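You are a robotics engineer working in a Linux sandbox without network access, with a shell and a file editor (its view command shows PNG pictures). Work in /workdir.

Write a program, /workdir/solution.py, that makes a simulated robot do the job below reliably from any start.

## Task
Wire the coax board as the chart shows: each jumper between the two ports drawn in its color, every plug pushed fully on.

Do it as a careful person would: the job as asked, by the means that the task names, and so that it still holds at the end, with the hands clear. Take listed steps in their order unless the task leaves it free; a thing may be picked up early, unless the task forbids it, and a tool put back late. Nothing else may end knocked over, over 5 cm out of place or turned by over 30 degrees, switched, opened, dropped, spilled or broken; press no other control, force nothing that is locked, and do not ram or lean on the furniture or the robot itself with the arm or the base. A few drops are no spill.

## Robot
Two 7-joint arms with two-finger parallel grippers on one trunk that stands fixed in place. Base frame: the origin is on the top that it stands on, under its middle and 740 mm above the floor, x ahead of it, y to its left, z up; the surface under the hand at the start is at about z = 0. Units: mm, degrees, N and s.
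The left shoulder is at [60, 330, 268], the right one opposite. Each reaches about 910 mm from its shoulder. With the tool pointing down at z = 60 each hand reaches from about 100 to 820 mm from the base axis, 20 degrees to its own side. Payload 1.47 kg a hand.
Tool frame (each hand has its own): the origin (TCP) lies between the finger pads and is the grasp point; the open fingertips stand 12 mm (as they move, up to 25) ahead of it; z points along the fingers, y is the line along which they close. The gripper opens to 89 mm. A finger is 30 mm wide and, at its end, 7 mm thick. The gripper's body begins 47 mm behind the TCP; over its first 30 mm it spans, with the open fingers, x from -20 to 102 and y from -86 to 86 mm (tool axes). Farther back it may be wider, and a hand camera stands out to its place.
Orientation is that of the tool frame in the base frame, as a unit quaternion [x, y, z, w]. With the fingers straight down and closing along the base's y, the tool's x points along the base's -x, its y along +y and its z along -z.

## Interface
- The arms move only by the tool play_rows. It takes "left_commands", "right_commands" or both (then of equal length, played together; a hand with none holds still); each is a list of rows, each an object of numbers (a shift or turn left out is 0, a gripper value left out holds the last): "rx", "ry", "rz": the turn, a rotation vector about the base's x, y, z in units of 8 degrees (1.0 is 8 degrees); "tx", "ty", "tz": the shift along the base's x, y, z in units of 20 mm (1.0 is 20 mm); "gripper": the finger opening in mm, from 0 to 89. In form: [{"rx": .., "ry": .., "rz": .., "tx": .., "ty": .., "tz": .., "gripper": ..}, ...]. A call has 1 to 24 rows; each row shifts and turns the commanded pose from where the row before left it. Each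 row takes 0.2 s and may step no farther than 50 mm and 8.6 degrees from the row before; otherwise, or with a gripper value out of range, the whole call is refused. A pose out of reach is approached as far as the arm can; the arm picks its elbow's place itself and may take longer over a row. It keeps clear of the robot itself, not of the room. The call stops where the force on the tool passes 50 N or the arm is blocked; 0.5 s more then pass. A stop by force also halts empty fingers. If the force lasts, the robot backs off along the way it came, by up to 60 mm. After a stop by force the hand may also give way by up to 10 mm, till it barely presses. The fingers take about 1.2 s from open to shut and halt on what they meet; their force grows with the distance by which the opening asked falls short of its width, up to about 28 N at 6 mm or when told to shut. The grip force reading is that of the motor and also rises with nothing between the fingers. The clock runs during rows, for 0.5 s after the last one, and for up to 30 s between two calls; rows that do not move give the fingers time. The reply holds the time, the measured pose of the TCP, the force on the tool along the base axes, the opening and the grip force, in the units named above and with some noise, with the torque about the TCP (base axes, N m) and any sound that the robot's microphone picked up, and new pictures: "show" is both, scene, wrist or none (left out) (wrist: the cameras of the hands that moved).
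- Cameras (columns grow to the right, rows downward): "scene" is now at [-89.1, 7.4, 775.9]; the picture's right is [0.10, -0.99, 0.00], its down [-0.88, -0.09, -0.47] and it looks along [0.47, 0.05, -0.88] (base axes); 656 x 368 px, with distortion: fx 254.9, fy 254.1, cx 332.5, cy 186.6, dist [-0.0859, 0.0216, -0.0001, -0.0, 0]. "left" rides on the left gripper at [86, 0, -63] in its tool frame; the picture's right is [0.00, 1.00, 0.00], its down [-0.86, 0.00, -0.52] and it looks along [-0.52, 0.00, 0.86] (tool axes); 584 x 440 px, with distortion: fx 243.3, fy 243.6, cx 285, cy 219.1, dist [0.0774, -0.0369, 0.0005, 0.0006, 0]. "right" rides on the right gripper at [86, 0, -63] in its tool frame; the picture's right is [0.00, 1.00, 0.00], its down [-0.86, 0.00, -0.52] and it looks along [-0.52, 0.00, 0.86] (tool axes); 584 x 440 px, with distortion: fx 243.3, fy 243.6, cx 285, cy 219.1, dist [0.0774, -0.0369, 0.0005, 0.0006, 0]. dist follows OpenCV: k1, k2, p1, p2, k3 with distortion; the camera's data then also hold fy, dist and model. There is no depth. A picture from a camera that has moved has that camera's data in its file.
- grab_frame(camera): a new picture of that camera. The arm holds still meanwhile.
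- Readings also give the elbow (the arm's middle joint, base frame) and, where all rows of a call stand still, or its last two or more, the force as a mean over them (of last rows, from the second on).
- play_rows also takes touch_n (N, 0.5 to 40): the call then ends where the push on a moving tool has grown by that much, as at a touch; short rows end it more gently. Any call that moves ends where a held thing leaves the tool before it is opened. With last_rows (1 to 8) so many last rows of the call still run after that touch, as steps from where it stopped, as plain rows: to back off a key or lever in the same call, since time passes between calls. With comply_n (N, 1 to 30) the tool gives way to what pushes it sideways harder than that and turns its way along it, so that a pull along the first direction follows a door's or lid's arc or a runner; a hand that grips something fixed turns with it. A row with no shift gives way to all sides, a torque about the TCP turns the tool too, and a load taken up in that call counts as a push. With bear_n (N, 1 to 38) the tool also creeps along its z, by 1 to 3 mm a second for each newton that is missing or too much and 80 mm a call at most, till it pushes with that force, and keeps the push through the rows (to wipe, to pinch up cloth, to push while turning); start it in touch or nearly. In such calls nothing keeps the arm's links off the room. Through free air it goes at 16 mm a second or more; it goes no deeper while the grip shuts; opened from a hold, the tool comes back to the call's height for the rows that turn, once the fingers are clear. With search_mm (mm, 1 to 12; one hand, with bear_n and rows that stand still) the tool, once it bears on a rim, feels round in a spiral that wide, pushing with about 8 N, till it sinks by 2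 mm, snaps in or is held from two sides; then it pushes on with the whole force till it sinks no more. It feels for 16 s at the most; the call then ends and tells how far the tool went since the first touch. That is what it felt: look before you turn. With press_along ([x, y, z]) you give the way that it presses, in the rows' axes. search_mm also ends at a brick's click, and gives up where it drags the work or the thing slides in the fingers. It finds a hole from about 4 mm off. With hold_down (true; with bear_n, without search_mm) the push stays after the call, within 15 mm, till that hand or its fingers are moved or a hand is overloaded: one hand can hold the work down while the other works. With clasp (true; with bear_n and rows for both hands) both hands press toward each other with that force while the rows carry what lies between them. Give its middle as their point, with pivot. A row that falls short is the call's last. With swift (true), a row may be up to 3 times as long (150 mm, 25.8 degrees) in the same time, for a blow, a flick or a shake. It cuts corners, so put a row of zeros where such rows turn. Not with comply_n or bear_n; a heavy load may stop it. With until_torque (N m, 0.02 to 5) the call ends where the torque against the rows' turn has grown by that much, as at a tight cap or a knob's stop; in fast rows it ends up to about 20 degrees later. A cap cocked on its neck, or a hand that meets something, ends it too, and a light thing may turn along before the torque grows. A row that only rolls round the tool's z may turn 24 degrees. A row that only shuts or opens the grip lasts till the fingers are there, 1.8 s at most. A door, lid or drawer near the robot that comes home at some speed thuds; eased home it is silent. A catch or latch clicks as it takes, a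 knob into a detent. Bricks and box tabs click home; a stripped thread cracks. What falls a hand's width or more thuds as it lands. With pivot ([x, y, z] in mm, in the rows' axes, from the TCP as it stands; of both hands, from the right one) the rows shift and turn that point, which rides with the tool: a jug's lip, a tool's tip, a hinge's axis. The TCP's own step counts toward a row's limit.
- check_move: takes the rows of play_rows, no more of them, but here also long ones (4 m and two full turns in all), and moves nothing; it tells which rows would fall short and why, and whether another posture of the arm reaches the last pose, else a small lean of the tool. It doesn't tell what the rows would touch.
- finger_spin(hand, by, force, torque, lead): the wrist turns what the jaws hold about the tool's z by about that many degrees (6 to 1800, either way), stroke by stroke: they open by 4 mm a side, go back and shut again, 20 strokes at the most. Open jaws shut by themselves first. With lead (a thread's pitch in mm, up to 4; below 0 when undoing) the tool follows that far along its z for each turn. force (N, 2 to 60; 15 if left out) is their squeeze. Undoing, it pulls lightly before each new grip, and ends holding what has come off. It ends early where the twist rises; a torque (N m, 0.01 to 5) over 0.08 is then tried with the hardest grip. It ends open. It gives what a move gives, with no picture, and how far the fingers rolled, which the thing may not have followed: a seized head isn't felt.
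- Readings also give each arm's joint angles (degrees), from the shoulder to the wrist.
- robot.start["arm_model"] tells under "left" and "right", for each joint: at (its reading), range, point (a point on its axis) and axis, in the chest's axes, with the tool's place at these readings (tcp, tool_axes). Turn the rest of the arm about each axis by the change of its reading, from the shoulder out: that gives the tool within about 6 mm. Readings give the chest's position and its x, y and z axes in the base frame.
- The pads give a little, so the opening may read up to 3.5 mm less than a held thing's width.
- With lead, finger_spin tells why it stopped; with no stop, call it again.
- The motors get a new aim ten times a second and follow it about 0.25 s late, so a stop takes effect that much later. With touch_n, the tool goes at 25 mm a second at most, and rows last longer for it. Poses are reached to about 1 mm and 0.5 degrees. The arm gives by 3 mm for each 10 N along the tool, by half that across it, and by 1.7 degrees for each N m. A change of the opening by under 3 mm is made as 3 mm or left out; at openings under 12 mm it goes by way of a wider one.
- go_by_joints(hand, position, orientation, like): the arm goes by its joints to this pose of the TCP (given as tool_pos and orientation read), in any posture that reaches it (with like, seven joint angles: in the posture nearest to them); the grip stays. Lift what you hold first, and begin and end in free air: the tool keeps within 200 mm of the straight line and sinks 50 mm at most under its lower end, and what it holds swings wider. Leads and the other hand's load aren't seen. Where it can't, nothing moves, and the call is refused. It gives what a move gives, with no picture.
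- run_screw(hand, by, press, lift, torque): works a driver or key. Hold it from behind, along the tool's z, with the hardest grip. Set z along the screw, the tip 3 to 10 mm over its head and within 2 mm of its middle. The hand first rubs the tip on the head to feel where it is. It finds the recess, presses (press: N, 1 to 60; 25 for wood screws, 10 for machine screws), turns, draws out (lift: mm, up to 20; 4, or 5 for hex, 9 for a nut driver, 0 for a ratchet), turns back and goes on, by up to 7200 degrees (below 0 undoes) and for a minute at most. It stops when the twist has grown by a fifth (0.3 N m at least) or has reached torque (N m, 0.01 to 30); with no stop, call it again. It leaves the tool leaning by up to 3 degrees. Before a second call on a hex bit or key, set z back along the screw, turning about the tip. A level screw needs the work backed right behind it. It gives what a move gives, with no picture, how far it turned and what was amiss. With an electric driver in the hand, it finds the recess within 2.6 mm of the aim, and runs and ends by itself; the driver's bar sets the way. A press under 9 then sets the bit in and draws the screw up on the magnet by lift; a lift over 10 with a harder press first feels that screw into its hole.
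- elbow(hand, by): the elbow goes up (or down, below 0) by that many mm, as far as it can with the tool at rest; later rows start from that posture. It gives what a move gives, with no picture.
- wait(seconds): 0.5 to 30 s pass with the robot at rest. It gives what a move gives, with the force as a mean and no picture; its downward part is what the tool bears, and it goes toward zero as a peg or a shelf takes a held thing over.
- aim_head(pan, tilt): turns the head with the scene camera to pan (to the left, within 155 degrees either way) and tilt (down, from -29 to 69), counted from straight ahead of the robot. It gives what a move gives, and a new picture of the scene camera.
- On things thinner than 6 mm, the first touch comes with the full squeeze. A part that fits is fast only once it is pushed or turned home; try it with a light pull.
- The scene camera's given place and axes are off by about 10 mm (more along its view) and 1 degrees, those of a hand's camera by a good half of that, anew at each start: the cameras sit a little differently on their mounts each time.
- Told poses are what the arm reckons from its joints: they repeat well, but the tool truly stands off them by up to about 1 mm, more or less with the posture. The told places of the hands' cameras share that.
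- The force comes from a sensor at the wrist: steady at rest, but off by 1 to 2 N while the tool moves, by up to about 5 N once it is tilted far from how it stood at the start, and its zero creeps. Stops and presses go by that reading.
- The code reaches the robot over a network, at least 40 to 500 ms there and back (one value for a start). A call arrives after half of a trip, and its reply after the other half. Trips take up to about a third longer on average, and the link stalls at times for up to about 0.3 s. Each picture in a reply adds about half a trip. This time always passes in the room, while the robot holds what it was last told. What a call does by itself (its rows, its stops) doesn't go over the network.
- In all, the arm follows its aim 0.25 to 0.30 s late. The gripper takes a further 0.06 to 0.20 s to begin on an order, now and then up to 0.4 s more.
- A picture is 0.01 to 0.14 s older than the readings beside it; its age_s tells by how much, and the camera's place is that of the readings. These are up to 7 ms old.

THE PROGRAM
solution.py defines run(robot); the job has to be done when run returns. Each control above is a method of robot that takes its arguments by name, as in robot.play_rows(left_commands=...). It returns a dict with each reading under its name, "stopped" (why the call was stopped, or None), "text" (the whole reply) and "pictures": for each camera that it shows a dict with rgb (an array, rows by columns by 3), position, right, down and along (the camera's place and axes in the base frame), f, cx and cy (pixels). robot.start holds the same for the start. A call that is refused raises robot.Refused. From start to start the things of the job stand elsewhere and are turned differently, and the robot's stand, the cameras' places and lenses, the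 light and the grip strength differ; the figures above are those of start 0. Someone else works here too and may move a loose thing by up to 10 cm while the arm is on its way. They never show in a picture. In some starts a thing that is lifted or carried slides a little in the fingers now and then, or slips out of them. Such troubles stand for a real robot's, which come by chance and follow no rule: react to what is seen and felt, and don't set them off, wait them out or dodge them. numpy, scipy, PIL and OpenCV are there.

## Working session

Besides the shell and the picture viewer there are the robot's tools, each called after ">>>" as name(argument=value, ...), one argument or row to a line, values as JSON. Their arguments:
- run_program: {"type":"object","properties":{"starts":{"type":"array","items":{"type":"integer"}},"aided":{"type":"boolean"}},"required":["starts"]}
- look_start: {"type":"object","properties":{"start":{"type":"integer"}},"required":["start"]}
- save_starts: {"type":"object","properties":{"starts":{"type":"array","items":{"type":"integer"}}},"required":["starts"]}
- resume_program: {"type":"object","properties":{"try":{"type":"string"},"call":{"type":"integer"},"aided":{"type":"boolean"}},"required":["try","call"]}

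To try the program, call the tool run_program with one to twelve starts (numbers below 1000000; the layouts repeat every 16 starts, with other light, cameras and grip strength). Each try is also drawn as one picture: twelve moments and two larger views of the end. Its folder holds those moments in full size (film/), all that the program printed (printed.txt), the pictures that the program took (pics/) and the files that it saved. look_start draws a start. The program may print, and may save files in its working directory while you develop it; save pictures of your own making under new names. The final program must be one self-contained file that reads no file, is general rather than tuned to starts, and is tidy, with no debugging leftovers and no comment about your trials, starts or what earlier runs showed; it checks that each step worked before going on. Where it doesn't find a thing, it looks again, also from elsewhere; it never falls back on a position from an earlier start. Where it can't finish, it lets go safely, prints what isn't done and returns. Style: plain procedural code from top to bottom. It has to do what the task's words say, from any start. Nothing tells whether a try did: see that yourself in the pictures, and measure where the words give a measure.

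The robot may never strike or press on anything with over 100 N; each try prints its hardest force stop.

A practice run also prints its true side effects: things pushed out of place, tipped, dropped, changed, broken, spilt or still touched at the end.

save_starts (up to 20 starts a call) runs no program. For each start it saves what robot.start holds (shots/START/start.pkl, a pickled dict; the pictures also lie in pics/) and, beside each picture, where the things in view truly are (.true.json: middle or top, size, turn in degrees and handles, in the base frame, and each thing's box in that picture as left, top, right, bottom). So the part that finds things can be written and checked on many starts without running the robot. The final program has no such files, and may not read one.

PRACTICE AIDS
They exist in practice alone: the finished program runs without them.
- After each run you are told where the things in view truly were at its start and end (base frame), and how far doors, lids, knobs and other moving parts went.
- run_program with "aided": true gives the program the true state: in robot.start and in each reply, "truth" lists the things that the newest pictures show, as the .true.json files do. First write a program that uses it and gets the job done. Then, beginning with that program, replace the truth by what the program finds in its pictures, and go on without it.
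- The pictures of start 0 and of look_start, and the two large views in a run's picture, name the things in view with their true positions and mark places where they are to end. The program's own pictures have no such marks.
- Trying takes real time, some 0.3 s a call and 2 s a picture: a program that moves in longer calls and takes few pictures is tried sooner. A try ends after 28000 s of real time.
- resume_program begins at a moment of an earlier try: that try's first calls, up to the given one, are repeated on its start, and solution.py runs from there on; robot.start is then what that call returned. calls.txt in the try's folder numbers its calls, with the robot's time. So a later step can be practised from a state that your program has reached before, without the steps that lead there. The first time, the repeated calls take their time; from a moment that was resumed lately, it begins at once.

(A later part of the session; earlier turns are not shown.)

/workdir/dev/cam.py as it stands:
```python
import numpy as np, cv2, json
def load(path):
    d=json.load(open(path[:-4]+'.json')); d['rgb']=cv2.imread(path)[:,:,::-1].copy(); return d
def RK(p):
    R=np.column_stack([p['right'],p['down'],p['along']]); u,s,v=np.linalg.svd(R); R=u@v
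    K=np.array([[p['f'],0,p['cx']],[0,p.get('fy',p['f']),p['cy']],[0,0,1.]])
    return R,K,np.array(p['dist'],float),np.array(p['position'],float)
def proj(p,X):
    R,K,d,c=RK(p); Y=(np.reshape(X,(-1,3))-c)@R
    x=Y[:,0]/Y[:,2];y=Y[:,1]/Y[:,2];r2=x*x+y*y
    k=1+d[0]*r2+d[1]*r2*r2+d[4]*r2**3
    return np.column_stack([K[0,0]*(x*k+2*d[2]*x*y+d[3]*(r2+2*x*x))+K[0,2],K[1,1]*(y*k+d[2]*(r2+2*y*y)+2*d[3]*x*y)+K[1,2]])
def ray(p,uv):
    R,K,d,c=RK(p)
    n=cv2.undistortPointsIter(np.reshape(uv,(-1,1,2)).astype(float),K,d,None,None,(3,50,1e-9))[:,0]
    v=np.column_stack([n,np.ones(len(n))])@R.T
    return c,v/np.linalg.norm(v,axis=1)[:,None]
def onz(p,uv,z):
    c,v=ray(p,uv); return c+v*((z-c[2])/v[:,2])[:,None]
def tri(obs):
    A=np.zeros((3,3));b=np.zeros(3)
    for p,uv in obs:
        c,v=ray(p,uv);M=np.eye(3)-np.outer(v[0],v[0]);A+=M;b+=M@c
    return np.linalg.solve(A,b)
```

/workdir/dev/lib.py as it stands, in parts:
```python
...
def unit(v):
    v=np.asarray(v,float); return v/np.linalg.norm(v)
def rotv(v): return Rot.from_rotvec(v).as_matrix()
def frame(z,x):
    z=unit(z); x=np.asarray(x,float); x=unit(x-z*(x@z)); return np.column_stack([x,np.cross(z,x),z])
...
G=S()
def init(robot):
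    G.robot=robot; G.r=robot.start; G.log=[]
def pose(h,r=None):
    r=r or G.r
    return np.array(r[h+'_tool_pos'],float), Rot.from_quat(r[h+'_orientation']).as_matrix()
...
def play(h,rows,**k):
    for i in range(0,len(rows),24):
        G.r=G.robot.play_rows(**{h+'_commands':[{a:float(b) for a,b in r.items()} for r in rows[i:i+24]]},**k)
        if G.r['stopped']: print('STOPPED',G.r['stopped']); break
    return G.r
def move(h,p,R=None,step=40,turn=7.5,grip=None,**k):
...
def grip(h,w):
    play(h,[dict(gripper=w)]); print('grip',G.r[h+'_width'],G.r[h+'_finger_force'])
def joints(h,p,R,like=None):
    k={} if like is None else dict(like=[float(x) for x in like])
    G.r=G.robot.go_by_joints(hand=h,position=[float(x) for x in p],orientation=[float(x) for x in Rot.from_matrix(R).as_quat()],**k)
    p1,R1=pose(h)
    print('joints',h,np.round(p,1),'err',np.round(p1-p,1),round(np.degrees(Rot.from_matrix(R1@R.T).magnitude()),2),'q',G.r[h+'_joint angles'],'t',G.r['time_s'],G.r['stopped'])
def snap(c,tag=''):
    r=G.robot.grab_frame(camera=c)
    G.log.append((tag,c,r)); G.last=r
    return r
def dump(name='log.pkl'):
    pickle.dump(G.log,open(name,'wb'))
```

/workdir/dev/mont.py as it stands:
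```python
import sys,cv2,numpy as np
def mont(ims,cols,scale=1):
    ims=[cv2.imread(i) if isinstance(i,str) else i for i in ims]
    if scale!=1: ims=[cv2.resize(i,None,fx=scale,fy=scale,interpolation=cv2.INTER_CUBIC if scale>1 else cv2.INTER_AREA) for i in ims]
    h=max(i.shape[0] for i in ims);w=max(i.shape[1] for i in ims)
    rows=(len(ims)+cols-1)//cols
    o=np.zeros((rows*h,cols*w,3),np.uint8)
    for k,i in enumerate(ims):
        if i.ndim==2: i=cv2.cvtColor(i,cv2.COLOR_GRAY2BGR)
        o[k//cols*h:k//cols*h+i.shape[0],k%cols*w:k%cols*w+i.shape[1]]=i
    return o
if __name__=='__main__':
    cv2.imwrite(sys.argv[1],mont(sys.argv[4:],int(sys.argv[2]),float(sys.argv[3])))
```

View /workdir/dev/a.png

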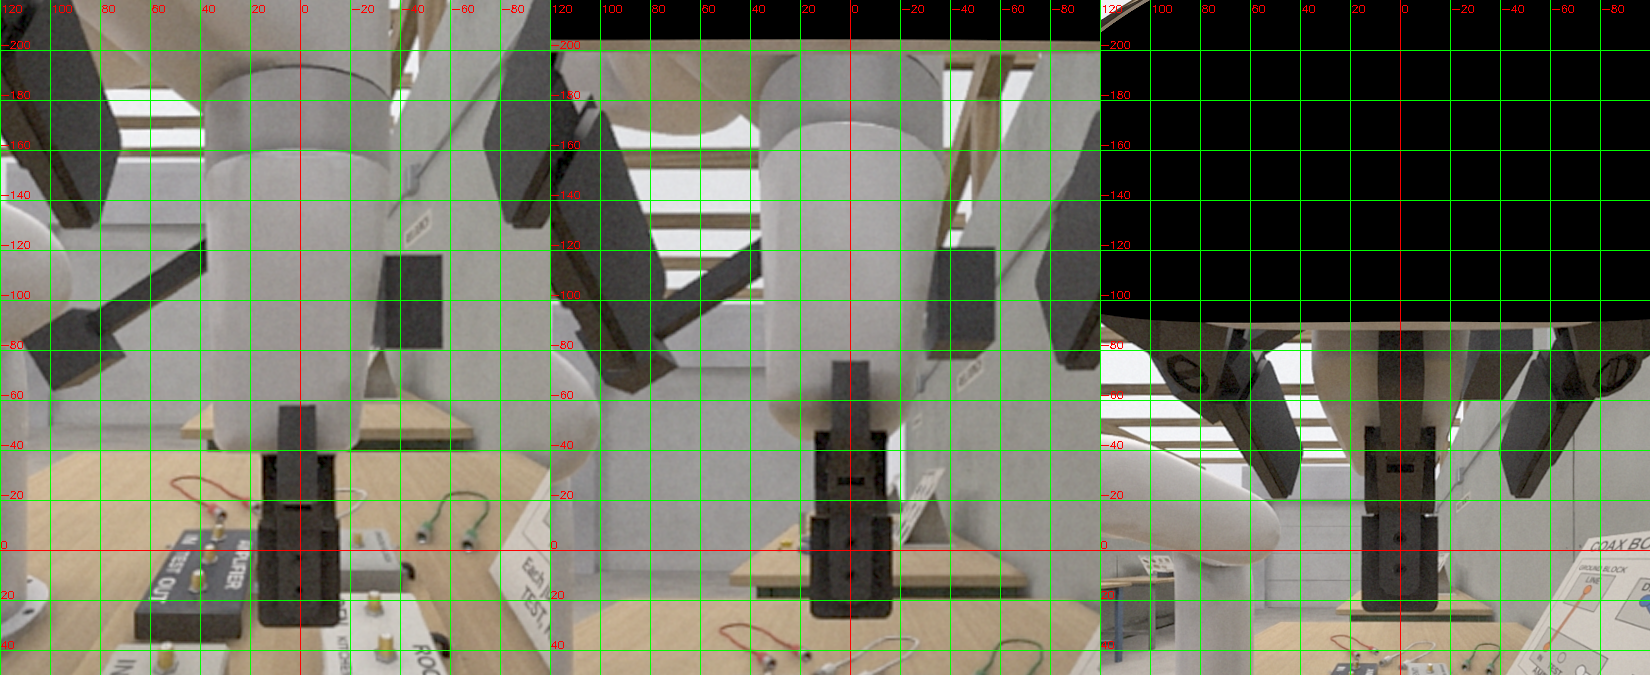

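```bash
cd /workdir; cat > dev/kin.py <<'E'
import numpy as np
from scipy.spatial.transform import Rotation as Rot
def make_arm(start,h):
    m=start['arm_model'][h]
    C=np.array(start['chest axes']).T; c=np.array(start['chest position'])
    ax=np.array(m['axis'])@C.T; ax/=np.linalg.norm(ax,axis=1)[:,None]
    K=np.array([np.cross(np.eye(3),a) for a in ax])
    u,_,v=np.linalg.svd(C@np.array(m['tool_axes']).T)
    return dict(at=np.radians(m['at']),lim=np.radians(m['range']),pt=np.array(m['point'])@C.T+c,ax=ax,K=K,K2=K@K,tcp=C@m['tcp']+c,R=u@v)
def fk(A,q):
    q=np.atleast_2d(q); n=len(q); d=q-A['at']
    R=np.broadcast_to(np.eye(3),(n,3,3)); t=np.zeros((n,3)); P=np.empty((n,7,3)); W=np.empty((n,7,3))
    for j in range(7):
        P[:,j]=R@A['pt'][j]+t; W[:,j]=R@A['ax'][j]
        R=R@(np.eye(3)+np.sin(d[:,j,None,None])*A['K'][j]+(1-np.cos(d[:,j,None,None]))*A['K2'][j])
        t=P[:,j]-R@A['pt'][j]
    return R@A['tcp']+t,R@A['R'],P,W
def ik(A,p,R,q,it=40,margin=0.1):
    q=np.array(np.atleast_2d(q),float); n=len(q)
    p=np.broadcast_to(p,(n,3)); R=np.broadcast_to(R,(n,3,3))
    for k in range(it):
        t,M,P,W=fk(A,q)
        e=np.concatenate([(p-t)/300,Rot.from_matrix(R@M.transpose(0,2,1)).as_rotvec()],1)
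        if np.abs(e).max()<1e-3: break
        J=np.concatenate([np.cross(W,t[:,None]-P)/300,W],2)
        dq=(J@np.linalg.solve(J.transpose(0,2,1)@J+1e-3*np.eye(6),e[...,None]))[...,0]
        dq*=np.minimum(1,0.4/(np.abs(dq).max(1,keepdims=True)+1e-9))
        q=np.clip(q+dq,A['lim'][:,0]+margin,A['lim'][:,1]-margin)
    return q,np.abs(e).max(1)<5e-3
E
python3 - <<'E'
import sys,pickle; sys.path.insert(0,'dev')
from kin import *
from lib import *
np.set_printoptions(precision=0,suppress=True,linewidth=150)
st=pickle.load(open('shots/1/start.pkl','rb'))
A={h:make_arm(st,h) for h in ('left','right')}
print(fk(A['left'],np.radians([-74.4, -12.1, 43.6, 164.0, 19.0, 26.2, 131.8]))[0], fk(A['right'],np.radians([38.4, -20.4, 3.3, 146.7, 83.9, 41.1, 69.0]))[0])
rng=np.random.default_rng(0)
def sols(h,p,R):
    a=A[h]; q,ok=ik(a,p,R,rng.uniform(a['lim'][:,0],a['lim'][:,1],(200,7)),60)
    q=q[ok]; P=fk(a,q)[2]
    o=np.argsort(-P[:,3,2])[:60:12]
    print(h,ok.sum())
    for i in o: print('  ',np.degrees(q[i]),P[i,3],P[i,4])
d=unit([0.42,0.91,0]); Z=np.array([0,0,1.])
for phi in (60,50):
    f=np.radians(phi); R=frame(d*np.sin(f)-Z*np.cos(f),Z)
    sols('right',[347,3,20],R)
for yaw in (0,45,90,135,180,270):
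    e=np.array([np.cos(np.radians(yaw)),np.sin(np.radians(yaw)),0]); f=np.radians(30)
    print(yaw); sols('right',[257,138,80],frame(e*np.sin(f)-Z*np.cos(f),-Z))
E
```

```text
[[300. 500.  40.]] [[330.  48. 270.]]
right 79
   [  76.   20.  -32.  154.  153.   56. -165.] [ 122. -199.  528.] [ 254. -149.  207.]
   [ 147.  -45. -120.  148.  160.   33.  141.] [ 274. -413.  458.] [ 313. -184.  195.]
   [ 56.  51. -20. 151. -27. -86.   6.] [ 221. -125.  412.] [ 249. -229.   78.]
   [-11.  60.  40. 157. -20. -64. -50.] [ 335. -350.  379.] [ 194. -189.  101.]
   [ 153.  -76. -126.  159.   -8.  -60.  -76.] [ 338. -427.  311.] [ 187. -169.  127.]
right 94
   [-114.  -15.  160.  149.  149.   37. -163.] [ 127. -224.  538.] [ 267. -117.  234.]
   [-18.  29.  55. 145. 165.  24. 156.] [ 234. -341.  509.] [ 315. -141.  232.]
   [-162.  -38. -164.  157.  -22.  -58.  -19.] [ 264. -248.  469.] [ 226. -200.  123.]
   [ 168.  -50. -132.  159.   -4.  -53.  -50.] [ 310. -343.  429.] [ 202. -173.  141.]
   [ -43.   62.   65.  145. -164.   24.   92.] [ 289. -479.  387.] [ 337. -199.  180.]
0
right 95
   [ 78.  18.  -2. 124. -47.  40. -67.] [  92. -195.  531.] [160.  68. 309.]
   [-83. -19. 158. 125. -39.  36. -72.] [  63. -188.  530.] [154.  66. 306.]
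   [128.  28. -54. 127. -14.  30. -90.] [ -10. -173.  511.] [134.  62. 294.]
   [-88. -43. 169.  89. 150. -50. 104.] [ 63. -94. 449.] [118. 212. 285.]
   [104.  46. -31.  87. 169. -47.  89.] [ 29. -88. 439.] [135. 214. 294.]
45
right 83
   [ 55.  13.   9. 135. -74.  11. -91.] [ 120. -230.  542.] [223.  -4. 293.]
   [ -65.  -18.  132.  142.  -28.   -1. -126.] [  44. -202.  536.] [186. -20. 271.]
   [  3.  28.  65. 134. -90.  32. -86.] [ 214. -273.  516.] [227.   0. 296.]
   [-86. -26. 163. 113. 151. -20.  60.] [  63. -157.  511.] [146. 121. 313.]
   [ 106.   29.  -39.  111. -169.  -19.   21.] [  42. -150.  505.] [194. 113. 329.]
90
right 99
   [-99. -13. 169. 135.  74.  12.  90.] [  88. -216.  542.] [181.  14. 293.]
   [-71. -17. 140. 134.  81.  20.  87.] [  52. -202.  537.] [181.  18. 296.]
   [-49. -28. 115. 134.  90.  32.  85.] [  -8. -179.  516.] [181.  20. 297.]
   [-136.  -25. -169.  114. -142.  -21.  -71.] [ 175. -203.  512.] [329.  37. 306.]
   [-146.  -27. -152.  111. -169.  -19.  -43.] [ 193. -212.  507.] [309.  63. 322.]
135
right 104
   [ 49.  18.  10. 125.  44.  39.  68.] [ 145. -219.  531.] [277.  18. 308.]
   [ 30.  20.  29. 125.  35.  35.  74.] [ 171. -236.  528.] [280.  12. 304.]
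   [ 12.  25.  48. 127.  21.  31.  83.] [ 205. -259.  518.] [286.   3. 298.]
   [ -0.  33.  60. 127.   2.  29.  97.] [ 243. -285.  499.] [297.  -8. 289.]
   [-142.  -44. -162.   88. -157.  -49.  -99.] [ 237. -169.  445.] [405.  96. 288.]
180
right 76
   [ 54.  30.   3. 102.  25.  67.  43.] [ 170. -172.  495.] [332.  86. 322.]
   [ 72.  31. -18. 102.  35.  71.  37.] [ 136. -149.  492.] [328.  93. 324.]
   [ 19.  39.  44. 103.  -0.  63.  61.] [ 249. -224.  473.] [348.  72. 312.]
   [  1.  64.  74. 102. -35.  71.  84.] [ 329. -275.  383.] [373.  62. 298.]
   [111.  80. -91.  97.  88. 119.  16.] [  4. -42. 318.] [317. 117. 330.]
270
right 59
   [ 72.  40.  -1.  84.  -9.  85. -16.] [ 132. -112.  458.] [237. 198. 330.]
   [ 61.  41.  15.  83. -17.  86. -10.] [ 162. -122.  455.] [244. 196. 331.]
   [-140.  -51. -133.   82.  -37.   94.    2.] [ 228. -141.  426.] [260. 196. 332.]
   [ 31.  63.  67.  80. -53. 104.  10.] [ 268. -151.  383.] [271. 197. 331.]
   [-145. -108.  -56.   78. -108.  147.   17.] [ 271. -129.  205.] [280. 198. 330.]
```

```bash
cd /workdir; cat >> dev/lib.py <<'E'
Z=np.array([0,0,1.])
CT=np.column_stack([[0,1,0],unit([-0.855,0,-0.518]),unit([-0.518,0,0.855])])
def campose(c,target,down):
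    along=unit(np.array(target,float)-c); down=unit(np.array(down,float)-along*(along@np.array(down,float)))
    R=np.column_stack([np.cross(down,along),down,along])@CT.T
    return np.array(c,float)-R@[86,0,-63],R
def truth(col):
    for t in G.last.get('truth',[]):
        if col in t['name']: print('   T',t['name'],t['centre'],t.get('tilt'),t.get('yaw'),t.get('foot_top_z'))
E
cat > solution.py <<'E'
import sys; sys.path.insert(0,'/workdir/dev')
from lib import *
def run(robot):
    init(robot)
    d=unit([0.42,0.91,0]); f=np.radians(60)
    R=frame(d*np.sin(f)-Z*np.cos(f),Z)
    c=np.array([347,3,7.5]); mouth=c+19*d
    corner=mouth-21*d; corner[2]=1.5
    p=corner-R@[-16,0,25]
    joints('left',*campose(np.array([200,150,200.]),[340,0,30],[0,0,1]))
    joints('right',p+[0,0,150],R,like=[76,20,-32,154,153,56,-165])
    move('right',p+[0,0,30],R,grip=35)
    snap('right');snap('left')
    move('right',p+[0,0,-6],R,touch_n=3,step=3)
    print(G.r['text'])
    move('right',p+[0,0,1],R)
    snap('right');snap('left')
    grip('right',0)
    snap('right');snap('left');truth('blue')
    move('right',p+[0,0,40],R)
    snap('right');snap('left');truth('blue')
    move('right',p+[0,0,120],R)
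    snap('right');snap('left');truth('blue')
    dump()
E

```

```text
(no output)
```

>>> run_program(
  starts=[1],
  aided=true,
)

```text
start 1: the program ran to its end; ended at 19 s after 18 calls; force stops 0; side effects: cx blue lead a is still touched; picture: runs/005_start1/film.png
truly, at the start (base frame, mm): orange coax jumper middle [138.0, -124.0, 3.0]; orange coax plug middle [135.0, -18.0, 7.0], turned 65.0 degrees; orange coax plug middle [182.0, -27.0, 7.0], turned 18.0 degrees; white coax jumper middle [370.0, 595.0, 3.0]; white coax plug middle [298.0, 516.0, 7.0], turned -20.0 degrees; white coax plug middle [340.0, 493.0, 7.0], turned 145.0 degrees; red coax jumper middle [185.0, 658.0, 3.0]; red coax plug middle [262.0, 584.0, 7.0], turned -153.0 degrees; blue coax jumper middle [323.0, -101.0, 3.0]; blue coax plug middle [347.0, 3.0, 7.0], turned 17.0 degrees; blue coax plug middle [390.0, -17.0, 7.0], turned -15.0 degrees; green coax jumper middle [537.0, 581.0, 3.0]; green coax plug middle [469.0, 499.0, 7.0], turned -17.0 degrees; green coax plug middle [512.0, 478.0, 7.0], turned 148.0 degrees; wiring chart middle [587.0, 195.0, 133.0], turned -94.0 degrees
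truly, at the end (base frame, mm): orange coax jumper middle [138.0, -124.0, 3.0]; orange coax plug middle [135.0, -18.0, 7.0], turned 65.0 degrees; orange coax plug middle [182.0, -27.0, 7.0], turned 18.0 degrees; white coax jumper middle [370.0, 595.0, 3.0]; white coax plug middle [298.0, 516.0, 7.0], turned -20.0 degrees; white coax plug middle [340.0, 493.0, 7.0], turned 145.0 degrees; red coax jumper middle [185.0, 658.0, 3.0]; red coax plug middle [222.0, 558.0, 7.0], turned 53.0 degrees; red coax plug middle [262.0, 584.0, 7.0], turned -153.0 degrees; blue coax jumper middle [313.0, -89.0, 54.0]; blue coax plug middle [348.0, 2.0, 126.0], turned 8.0 degrees; blue coax plug middle [396.0, -20.0, 7.0], turned 146.0 degrees; green coax jumper middle [537.0, 581.0, 3.0]; green coax plug middle [469.0, 499.0, 7.0], turned -17.0 degrees; green coax plug middle [512.0, 478.0, 7.0], turned 148.0 degrees; wiring chart middle [587.0, 195.0, 133.0], turned -94.0 degrees
106.6, 128.0] t 2.6 None
joints right [340.4 -11.2 177.9] err [-0.1 -0.1 -0.2] 0.13 q [45.7, -19.1, 0.0, 157.8, 134.6, 24.0, -147.3] t 6.2 None
move right [340.4 -11.2  57.9] err [ 0.3 -0.3  0.5] 0.21 F [-0.2, -0.6, 0.2] q [39.4, 6.2, 0.5, 157.4, 148.6, 45.4, -170.3] t 8.0
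STOPPED stopped in row 13 (right hand): the force on the tool changed by as much as was asked; the commanded pose now lies on the row's line, as far along as the tool got
move right [340.4 -11.2  21.9] err [0.3 0.  3.3] 0.21 F [-0.1, -1.1, 1.4] q [38.8, 14.4, 0.1, 155.8, 150.4, 51.2, -174.4] t 12.0
time_s: 12.0
left_tool_pos: [269.8, 75.1, 168.9]
left_orientation: [0.393, 0.904, -0.068, 0.152]
left_contact_force: [0.1, -0.1, 0.1]
left_wrist_torque: [0.02, 0.01, -0.02]
left_width: 88.8
left_finger_force: 0.1
left_joint angles: [-32.3, -108.0, 59.8, 158.7, 85.0, 106.5, 128.0]
left_elbow: [-158.0, 139.1, 202.9]
right_tool_pos: [340.7, -11.2, 25.2]
right_orientation: [0.729, 0.468, 0.42, -0.27]
right_contact_force: [-0.1, -1.1, 1.4]
right_wrist_torque: [0.01, 0.03, 0.04]
right_width: 34.8
right_finger_force: 0.0
right_joint angles: [38.8, 14.4, 0.1, 155.8, 150.4, 51.2, -174.4]
right_elbow: [156.0, -252.2, 538.8]
right joints allow a turn about the tool's z of: [360.0, 0.0]
chest position: [-0.0, 0.0, 268.1]
chest axes: [[1.0, 0.0, 0.0], [0.0, 1.0, 0.0], [0.0, 0.0, 1.0]]
head pan, tilt: [41.1, 66.8]
stopped in row 13 (right hand): the force on the tool changed by as much as was asked; the commanded pose now lies on the row's line, as far along as the tool got
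move right [340.4 -11.2  28.9] err [-0.1  0.1  0.1] 0.31 F [-0.1, -0.4, -0.1] q [39.0, 13.4, 0.3, 156.1, 151.1, 50.5, -174.2] t 12.9
grip 14.8 27.0
   T blue coax jumper [323.0, -101.0, 3.0] None None None
   T blue coax plug [347.0, 3.0, 7.0] 90 -17.0 [0.0, 15.0]
   T blue coax plug [390.0, -17.0, 7.0] 90 -15.0 [0.0, 15.0]
move right [340.4 -11.2  67.9] err [-1.1  0.  -0.2] 0.42 F [0.0, -0.2, 0.0] q [39.3, 4.0, 1.1, 158.0, 148.5, 44.3, -169.5] t 16.4
   T blue coax jumper [323.0, -100.0, 15.0] None None None
   T blue coax plug [346.0, 3.0, 46.0] 90 20.0 [38.0, 54.0]
   T blue coax plug [392.0, -18.0, 7.0] 90 154.0 [-2.0, 16.0]
move right [340.4 -11.2 147.9] err [ 0.5 -0.6  0.2] 0.46 F [0.0, 0.1, -0.1] q [41.1, -13.6, 3.1, 158.2, 140.0, 29.0, -153.7] t 18.3
   T blue coax jumper [313.0, -89.0, 54.0] None None None
   T blue coax plug [348.0, 2.0, 126.0] 90 9.0 [119.0, 134.0]
   T blue coax plug [396.0, -20.0, 7.0] 90 146.0 [-3.0, 18.0]
```

```bash
cd /workdir; cat > dev/view.py <<'E'
import sys,glob,os; sys.path.insert(0,'/workdir/dev')
from mont import *
# view.py run cols scale idx...   (pictures after the start's)
run=glob.glob(f'/workdir/runs/{sys.argv[1]}*')[0]
fs=[f for f in sorted(glob.glob(run+'/pics/*.png'),key=lambda f:(int(os.path.basename(f).split('_')[0]),f)) if '/000_' not in f]
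idx=eval(sys.argv[4]) if len(sys.argv)>4 else range(len(fs))
ims=[]
for k in idx:
    im=cv2.imread(fs[k])
    cv2.putText(im,os.path.basename(fs[k])[:-4],(3,16),0,0.6,(0,255,255),2); ims.append(im)
cv2.imwrite('/workdir/dev/a.png',mont(ims,int(sys.argv[2]),float(sys.argv[3]))); print(len(fs))
E
python3 dev/view.py 005 3 1 "[0,2,4,5,8,9]"
```

```text
10
```

View /workdir/dev/a.png

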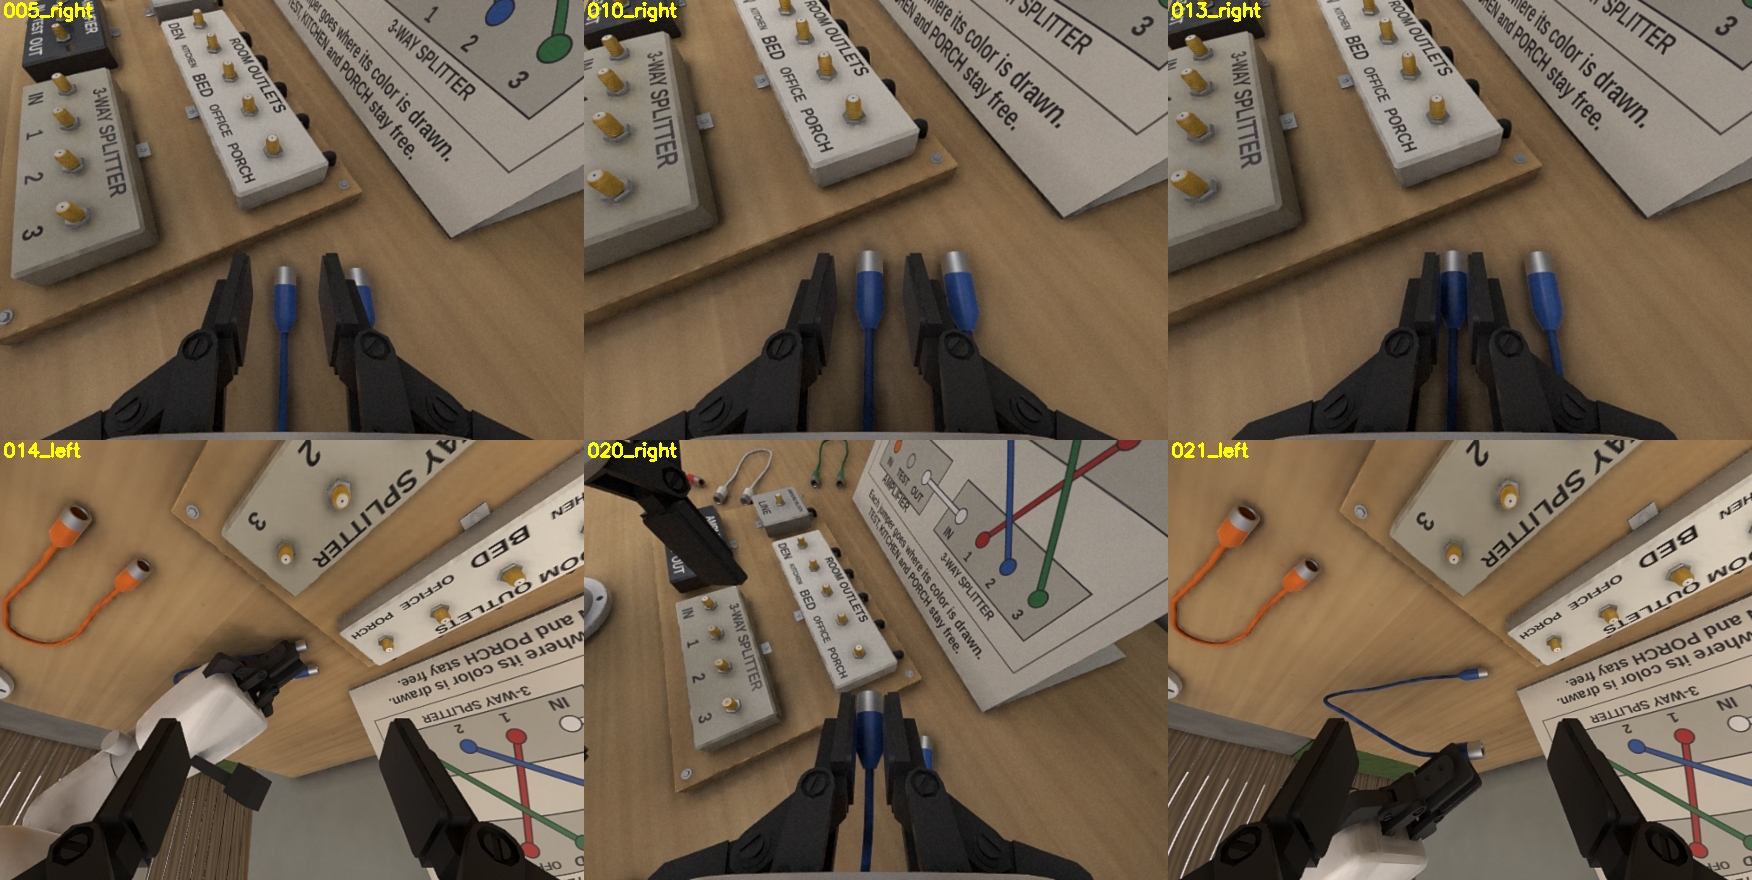

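```bash
cd /workdir; python3 - <<'E'
import sys; sys.path.insert(0,'dev')
from cam import *
P=[load(f'runs/005_start1/pics/{n:03d}_right.png') for n in (5,10,20)]
print(tri([(P[0],(60,155)),(P[1],(599-584,121)),(P[2],(720-584,663-440))]))
E
cat > solution.py <<'E'
import sys; sys.path.insert(0,'/workdir/dev')
from lib import *
def run(robot):
    init(robot)
    d=unit([0.42,0.91,0])
    p,R=pose('right')
    mouth=R.T@(np.array([348,2,126.])+19*d-p); print(mouth)
    joints('left',[250,520,300],frame([0,0,-1],[-1,0,0]),like=[-69.0, -39.7, 30.1, 151.4, 20.8, 65.6, 125.9])
    R2=rotv(np.cross(d,-Z)*np.pi/2)@R
    port=np.array([256.5,138.5,47])
    move('right',np.array([300,70,110])-R2@mouth,R2,turn=5)
    snap('right');snap('scene');truth('blue')
    move('right',port+[0,0,20]-R2@mouth,R2)
    snap('right');snap('scene');truth('blue')
    move('right',port+[0,0,5]-R2@mouth,R2)
    snap('right');truth('blue')
    dump()
E

```

```text
[252.60824633 139.20656598  43.25387629]
```

>>> resume_program(
  try="005_start1",
  call=16,
  aided=true,
)

```text
start 1: the program ran to its end; ended at 29 s after 9 calls; force stops 0; side effects: cx blue lead a is still touched; picture: runs/006_start1/film.png
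truly, at the start (base frame, mm): orange coax jumper middle [138.0, -124.0, 3.0]; orange coax plug middle [135.0, -18.0, 7.0], turned 65.0 degrees; orange coax plug middle [182.0, -27.0, 7.0], turned 18.0 degrees; white coax jumper middle [370.0, 595.0, 3.0]; white coax plug middle [298.0, 516.0, 7.0], turned -20.0 degrees; white coax plug middle [340.0, 493.0, 7.0], turned 145.0 degrees; red coax jumper middle [185.0, 658.0, 3.0]; red coax plug middle [262.0, 584.0, 7.0], turned -153.0 degrees; blue coax jumper middle [323.0, -101.0, 3.0]; blue coax plug middle [347.0, 3.0, 7.0], turned 17.0 degrees; blue coax plug middle [390.0, -17.0, 7.0], turned -15.0 degrees; green coax jumper middle [537.0, 581.0, 3.0]; green coax plug middle [469.0, 499.0, 7.0], turned -17.0 degrees; green coax plug middle [512.0, 478.0, 7.0], turned 148.0 degrees; wiring chart middle [587.0, 195.0, 133.0], turned -94.0 degrees
truly, at the end (base frame, mm): orange coax jumper middle [138.0, -124.0, 3.0]; orange coax plug middle [135.0, -18.0, 7.0], turned 65.0 degrees; orange coax plug middle [182.0, -27.0, 7.0], turned 18.0 degrees; white coax jumper middle [370.0, 595.0, 3.0]; white coax plug middle [298.0, 516.0, 7.0], turned -20.0 degrees; white coax plug middle [340.0, 493.0, 7.0], turned 145.0 degrees; red coax jumper middle [185.0, 658.0, 3.0]; red coax plug middle [262.0, 584.0, 7.0], turned -153.0 degrees; blue coax jumper middle [277.0, 41.0, 106.0]; blue coax plug middle [256.0, 140.0, 71.0], turned -114.0 degrees; blue coax plug middle [389.0, 6.0, 16.0], turned -173.0 degrees; green coax jumper middle [537.0, 581.0, 3.0]; green coax plug middle [469.0, 499.0, 7.0], turned -17.0 degrees; green coax plug middle [512.0, 478.0, 7.0], turned 148.0 degrees; wiring chart middle [587.0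, 195.0, 133.0], turned -94.0 degrees
[-1.83836235  0.34510969 40.65933825]
joints left [250 520 300] err [-0.4  0.7  0.1] 0.16 q [-71.3, -44.9, 18.1, 140.2, 12.9, 83.5, 120.2] t 20.7 None
move right [308.7  90.2 144.2] err [ 0.8 -0.7  0.6] 0.31 F [0.2, 0.6, -0.2] q [44.2, 35.2, 22.1, 83.6, -12.4, 93.9, 3.8] t 25.0
   T blue coax jumper [338.0, -12.0, 151.0] None None None
   T blue coax plug [300.0, 70.0, 129.0] 1 -115.0 [110.0, 148.0]
   T blue coax plug [402.0, -1.0, 20.0] 26 -174.0 [-1.0, 42.0]
move right [265.2 158.7 101.2] err [-0.7  0.2 -0.4] 0.31 F [0.4, 0.5, 0.0] q [52.8, 48.1, 22.4, 70.0, -12.8, 95.2, 10.0] t 27.0
   T blue coax jumper [284.0, 41.0, 118.0] None None None
   T blue coax plug [255.0, 140.0, 86.0] 1 -114.0 [67.0, 105.0]
   T blue coax plug [391.0, 7.0, 17.0] 54 -165.0 [-1.0, 36.0]
move right [265.2 158.7  86.2] err [-0.2  0.5 -0.3] 0.29 F [0.6, 0.8, -0.3] q [52.9, 48.8, 22.2, 71.1, -13.2, 93.0, 10.1] t 28.4
   T blue coax jumper [277.0, 41.0, 107.0] None None None
   T blue coax plug [256.0, 140.0, 70.0] 1 -114.0 [51.0, 89.0]
   T blue coax plug [389.0, 6.0, 16.0] 59 -170.0 [-1.0, 33.0]
```

```bash
cd /workdir; cat runs/006*/calls.txt | tail -12; python3 dev/view.py 006 3 1
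```

```text
14 16.6 s grab_frame
15 16.9 s grab_frame
16 18.3 s play_rows
17 20.7 s go_by_joints
18 25.0 s play_rows
19 25.2 s grab_frame
20 25.5 s grab_frame
21 27.0 s play_rows
22 27.1 s grab_frame
23 27.4 s grab_frame
24 28.4 s play_rows
25 28.6 s grab_frame
5
```

View /workdir/dev/a.png

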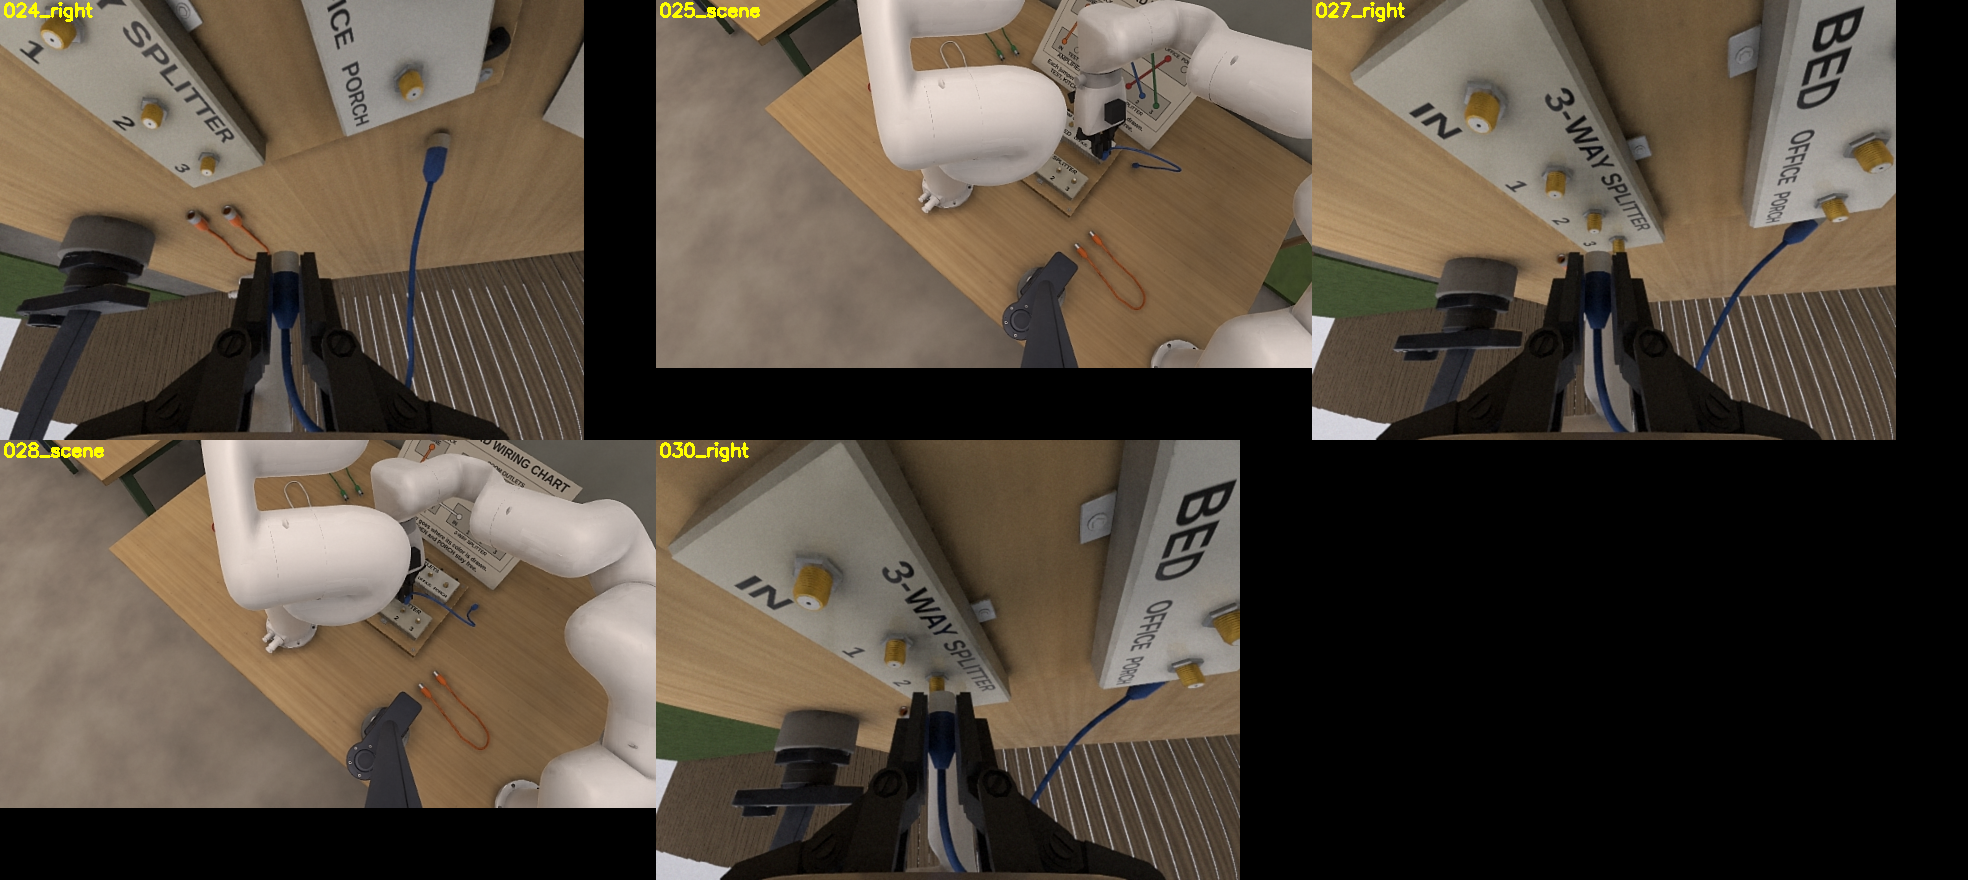

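```bash
cd /workdir; cat > solution.py <<'E'
import sys; sys.path.insert(0,'/workdir/dev')
from lib import *
def st(tag):
    r=G.r; print(tag,r['right_tool_pos'],'F',r['right_contact_force'],'T',r['right_wrist_torque'],'w',r['right_width'],'t',r['time_s'],r['stopped'],[l for l in r['text'].split('\n') if not l.startswith(('left','right_','chest','head','time','right j'))])
def run(robot):
    init(robot)
    G.r=robot.wait(seconds=0.5)
    p,R=pose('right')
    move('right',p+[-1.5,0,0],R)
    for i in range(22):
        play('right',[dict(tz=-1/20)]); st('down')
        if G.r['right_contact_force'][2]>6: break
    snap('right');truth('blue')
    play('right',[dict()]*3,bear_n=25,search_mm=5,press_along=[0,0,-1]); st('search')
    snap('right');truth('blue')
    play('right',[dict()]*3); st('still')
    grip('right',30)
    snap('right');truth('blue')
    p,R=pose('right')
    move('right',p-60*R[:,2],R)
    snap('right');truth('blue')
    move('right',p-160*R[:,2],R)
    snap('right');snap('scene');truth('blue')
    dump()
E

```

```text
(no output)
```

>>> resume_program(
  try="006_start1",
  call=25,
  aided=true,
)

```text
start 1: the program ran to its end; ended at 48 s after 18 calls; force stops 0; side effects: none; picture: runs/007_start1/film.png
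truly, at the start (base frame, mm): orange coax jumper middle [138.0, -124.0, 3.0]; orange coax plug middle [135.0, -18.0, 7.0], turned 65.0 degrees; orange coax plug middle [182.0, -27.0, 7.0], turned 18.0 degrees; white coax jumper middle [370.0, 595.0, 3.0]; white coax plug middle [298.0, 516.0, 7.0], turned -20.0 degrees; white coax plug middle [340.0, 493.0, 7.0], turned 145.0 degrees; red coax jumper middle [185.0, 658.0, 3.0]; red coax plug middle [262.0, 584.0, 7.0], turned -153.0 degrees; blue coax jumper middle [323.0, -101.0, 3.0]; blue coax plug middle [347.0, 3.0, 7.0], turned 17.0 degrees; blue coax plug middle [390.0, -17.0, 7.0], turned -15.0 degrees; green coax jumper middle [537.0, 581.0, 3.0]; green coax plug middle [469.0, 499.0, 7.0], turned -17.0 degrees; green coax plug middle [512.0, 478.0, 7.0], turned 148.0 degrees; wiring chart middle [587.0, 195.0, 133.0], turned -94.0 degrees
truly, at the end (base frame, mm): orange coax jumper middle [138.0, -124.0, 3.0]; orange coax plug middle [135.0, -18.0, 7.0], turned 65.0 degrees; orange coax plug middle [182.0, -27.0, 7.0], turned 18.0 degrees; white coax jumper middle [370.0, 595.0, 3.0]; blue coax jumper middle [256.0, 39.0, 68.0]; blue coax plug middle [252.0, 138.0, 59.0], turned -116.0 degrees; blue coax plug middle [382.0, 2.0, 10.0], turned 94.0 degrees; green coax jumper middle [537.0, 581.0, 3.0]; green coax plug middle [469.0, 499.0, 7.0], turned -17.0 degrees; green coax plug middle [512.0, 478.0, 7.0], turned 148.0 degrees; wiring chart middle [587.0, 195.0, 133.0], turned -94.0 degrees
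move right [263.6 158.8  86.1] err [-0.1  0.1 -0.2] 0.0 F [0.4, 0.5, -0.2] q [52.9, 48.6, 22.3, 71.6, -13.2, 92.8, 10.3] t 30.8
down [263.6, 158.8, 84.8] F [0.1, 0.5, -0.1] T [-0.04, 0.01, 0.0] w 14.8 t 31.7 None []
down [263.7, 159.1, 84.4] F [0.5, 0.9, 1.1] T [-0.07, 0.04, -0.01] w 14.8 t 32.6 None []
down [263.7, 159.2, 84.4] F [0.1, 0.0, 2.9] T [-0.1, 0.06, -0.01] w 14.8 t 33.5 None []
down [263.8, 159.2, 84.3] F [-0.2, -0.8, 4.7] T [-0.19, 0.11, 0.0] w 14.8 t 34.5 None []
down [263.8, 159.3, 84.3] F [-0.5, -1.7, 6.7] T [-0.25, 0.15, 0.02] w 14.8 t 35.4 None []
   T blue coax jumper [263.0, 40.0, 87.0] None None None
   T blue coax plug [254.0, 140.0, 69.0] 1 -114.0 [50.0, 88.0]
   T blue coax plug [385.0, 3.0, 13.0] 73 123.0 [-2.0, 27.0]
STOPPED stopped in row 3 (right hand): it sank and bears again, or is held from two sides; the commanded pose is now the measured one
search [261.2, 156.8, 73.7] F [0.4, 1.3, 0.4] T [-0.07, 0.05, -0.03] w 14.8 t 41.7 stopped in row 3 (right hand): it sank and bears again, or is held from two sides; the commanded pose is now the measured one ['the right tool went since the first touch: [-2.5, -2.4, -10.6]', 'heard: snap', 'stopped in row 3 (right hand): it sank and bears again, or is held from two sides; the commanded pose is now the measured one']
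   T blue coax jumper [256.0, 39.0, 68.0] None None None
   T blue coax plug [252.0, 138.0, 59.0] 1 -116.0 [40.0, 78.0]
   T blue coax plug [382.0, 2.0, 10.0] 83 94.0 [-3.0, 22.0]
still [261.2, 156.8, 73.7] F [0.2, 1.1, -0.3] T [-0.07, 0.03, -0.01] w 14.8 t 43.3 None []
grip 29.6 0.0
   T blue coax jumper [256.0, 39.0, 68.0] None None None
   T blue coax plug [252.0, 138.0, 59.0] 1 -116.0 [40.0, 78.0]
   T blue coax plug [382.0, 2.0, 10.0] 83 94.0 [-3.0, 22.0]
move right [273.6 184.7 125.3] err [-0.5 -0.2  0.2] 0.0 F [0.3, 0.6, 0.1] q [57.1, 55.2, 21.0, 52.7, -13.4, 105.1, 9.9] t 46.2
   T blue coax jumper [256.0, 39.0, 68.0] None None None
   T blue coax plug [252.0, 138.0, 59.0] 1 -116.0 [40.0, 78.0]
   T blue coax plug [382.0, 2.0, 10.0] 83 94.0 [-3.0, 22.0]
move right [294.2 231.2 211.4] err [-13.7 -31.5 -57.5] 0.16 F [0.7, 0.8, -0.1] q [63.5, 67.3, 16.5, 24.4, -12.8, 119.8, 6.6] t 47.7
   T blue coax jumper [256.0, 39.0, 68.0] None None None
   T blue coax plug [252.0, 138.0, 59.0] 1 -116.0 [40.0, 78.0]
   T blue coax plug [382.0, 2.0, 10.0] 83 94.0 [-3.0, 22.0]
```

```bash
cd /workdir; cut -c1-330 runs/007*/printed.txt; python3 dev/view.py 007 3 1
```

```text
move right [263.6 158.8  86.1] err [-0.1  0.1 -0.2] 0.0 F [0.4, 0.5, -0.2] q [52.9, 48.6, 22.3, 71.6, -13.2, 92.8, 10.3] t 30.8
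down [263.6, 158.8, 84.8] F [0.1, 0.5, -0.1] T [-0.04, 0.01, 0.0] w 14.8 t 31.7 None []
down [263.7, 159.1, 84.4] F [0.5, 0.9, 1.1] T [-0.07, 0.04, -0.01] w 14.8 t 32.6 None []
down [263.7, 159.2, 84.4] F [0.1, 0.0, 2.9] T [-0.1, 0.06, -0.01] w 14.8 t 33.5 None []
down [263.8, 159.2, 84.3] F [-0.2, -0.8, 4.7] T [-0.19, 0.11, 0.0] w 14.8 t 34.5 None []
down [263.8, 159.3, 84.3] F [-0.5, -1.7, 6.7] T [-0.25, 0.15, 0.02] w 14.8 t 35.4 None []
   T blue coax jumper [263.0, 40.0, 87.0] None None None
   T blue coax plug [254.0, 140.0, 69.0] 1 -114.0 [50.0, 88.0]
   T blue coax plug [385.0, 3.0, 13.0] 73 123.0 [-2.0, 27.0]
STOPPED stopped in row 3 (right hand): it sank and bears again, or is held from two sides; the commanded pose is now the measured one
search [261.2, 156.8, 73.7] F [0.4, 1.3, 0.4] T [-0.07, 0.05, -0.03] w 14.8 t 41.7 stopped in row 3 (right hand): it sank and bears again, or is held from two sides; the commanded pose is now the measured one ['the right tool went since the first touch: [-2.5, -2.4, -10.6]', 'heard: snap', 'stopped in row 3 (right hand): it sank
   T blue coax jumper [256.0, 39.0, 68.0] None None None
   T blue coax plug [252.0, 138.0, 59.0] 1 -116.0 [40.0, 78.0]
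   T blue coax plug [382.0, 2.0, 10.0] 83 94.0 [-3.0, 22.0]
still [261.2, 156.8, 73.7] F [0.2, 1.1, -0.3] T [-0.07, 0.03, -0.01] w 14.8 t 43.3 None []
grip 29.6 0.0
   T blue coax jumper [256.0, 39.0, 68.0] None None None
   T blue coax plug [252.0, 138.0, 59.0] 1 -116.0 [40.0, 78.0]
   T blue coax plug [382.0, 2.0, 10.0] 83 94.0 [-3.0, 22.0]
move right [273.6 184.7 125.3] err [-0.5 -0.2  0.2] 0.0 F [0.3, 0.6, 0.1] q [57.1, 55.2, 21.0, 52.7, -13.4, 105.1, 9.9] t 46.2
   T blue coax jumper [256.0, 39.0, 68.0] None None None
   T blue coax plug [252.0, 138.0, 59.0] 1 -116.0 [40.0, 78.0]
   T blue coax plug [382.0, 2.0, 10.0] 83 94.0 [-3.0, 22.0]
move right [294.2 231.2 211.4] err [-13.7 -31.5 -57.5] 0.16 F [0.7, 0.8, -0.1] q [63.5, 67.3, 16.5, 24.4, -12.8, 119.8, 6.6] t 47.7
   T blue coax jumper [256.0, 39.0, 68.0] None None None
   T blue coax plug [252.0, 138.0, 59.0] 1 -116.0 [40.0, 78.0]
   T blue coax plug [382.0, 2.0, 10.0] 83 94.0 [-3.0, 22.0]
7
```

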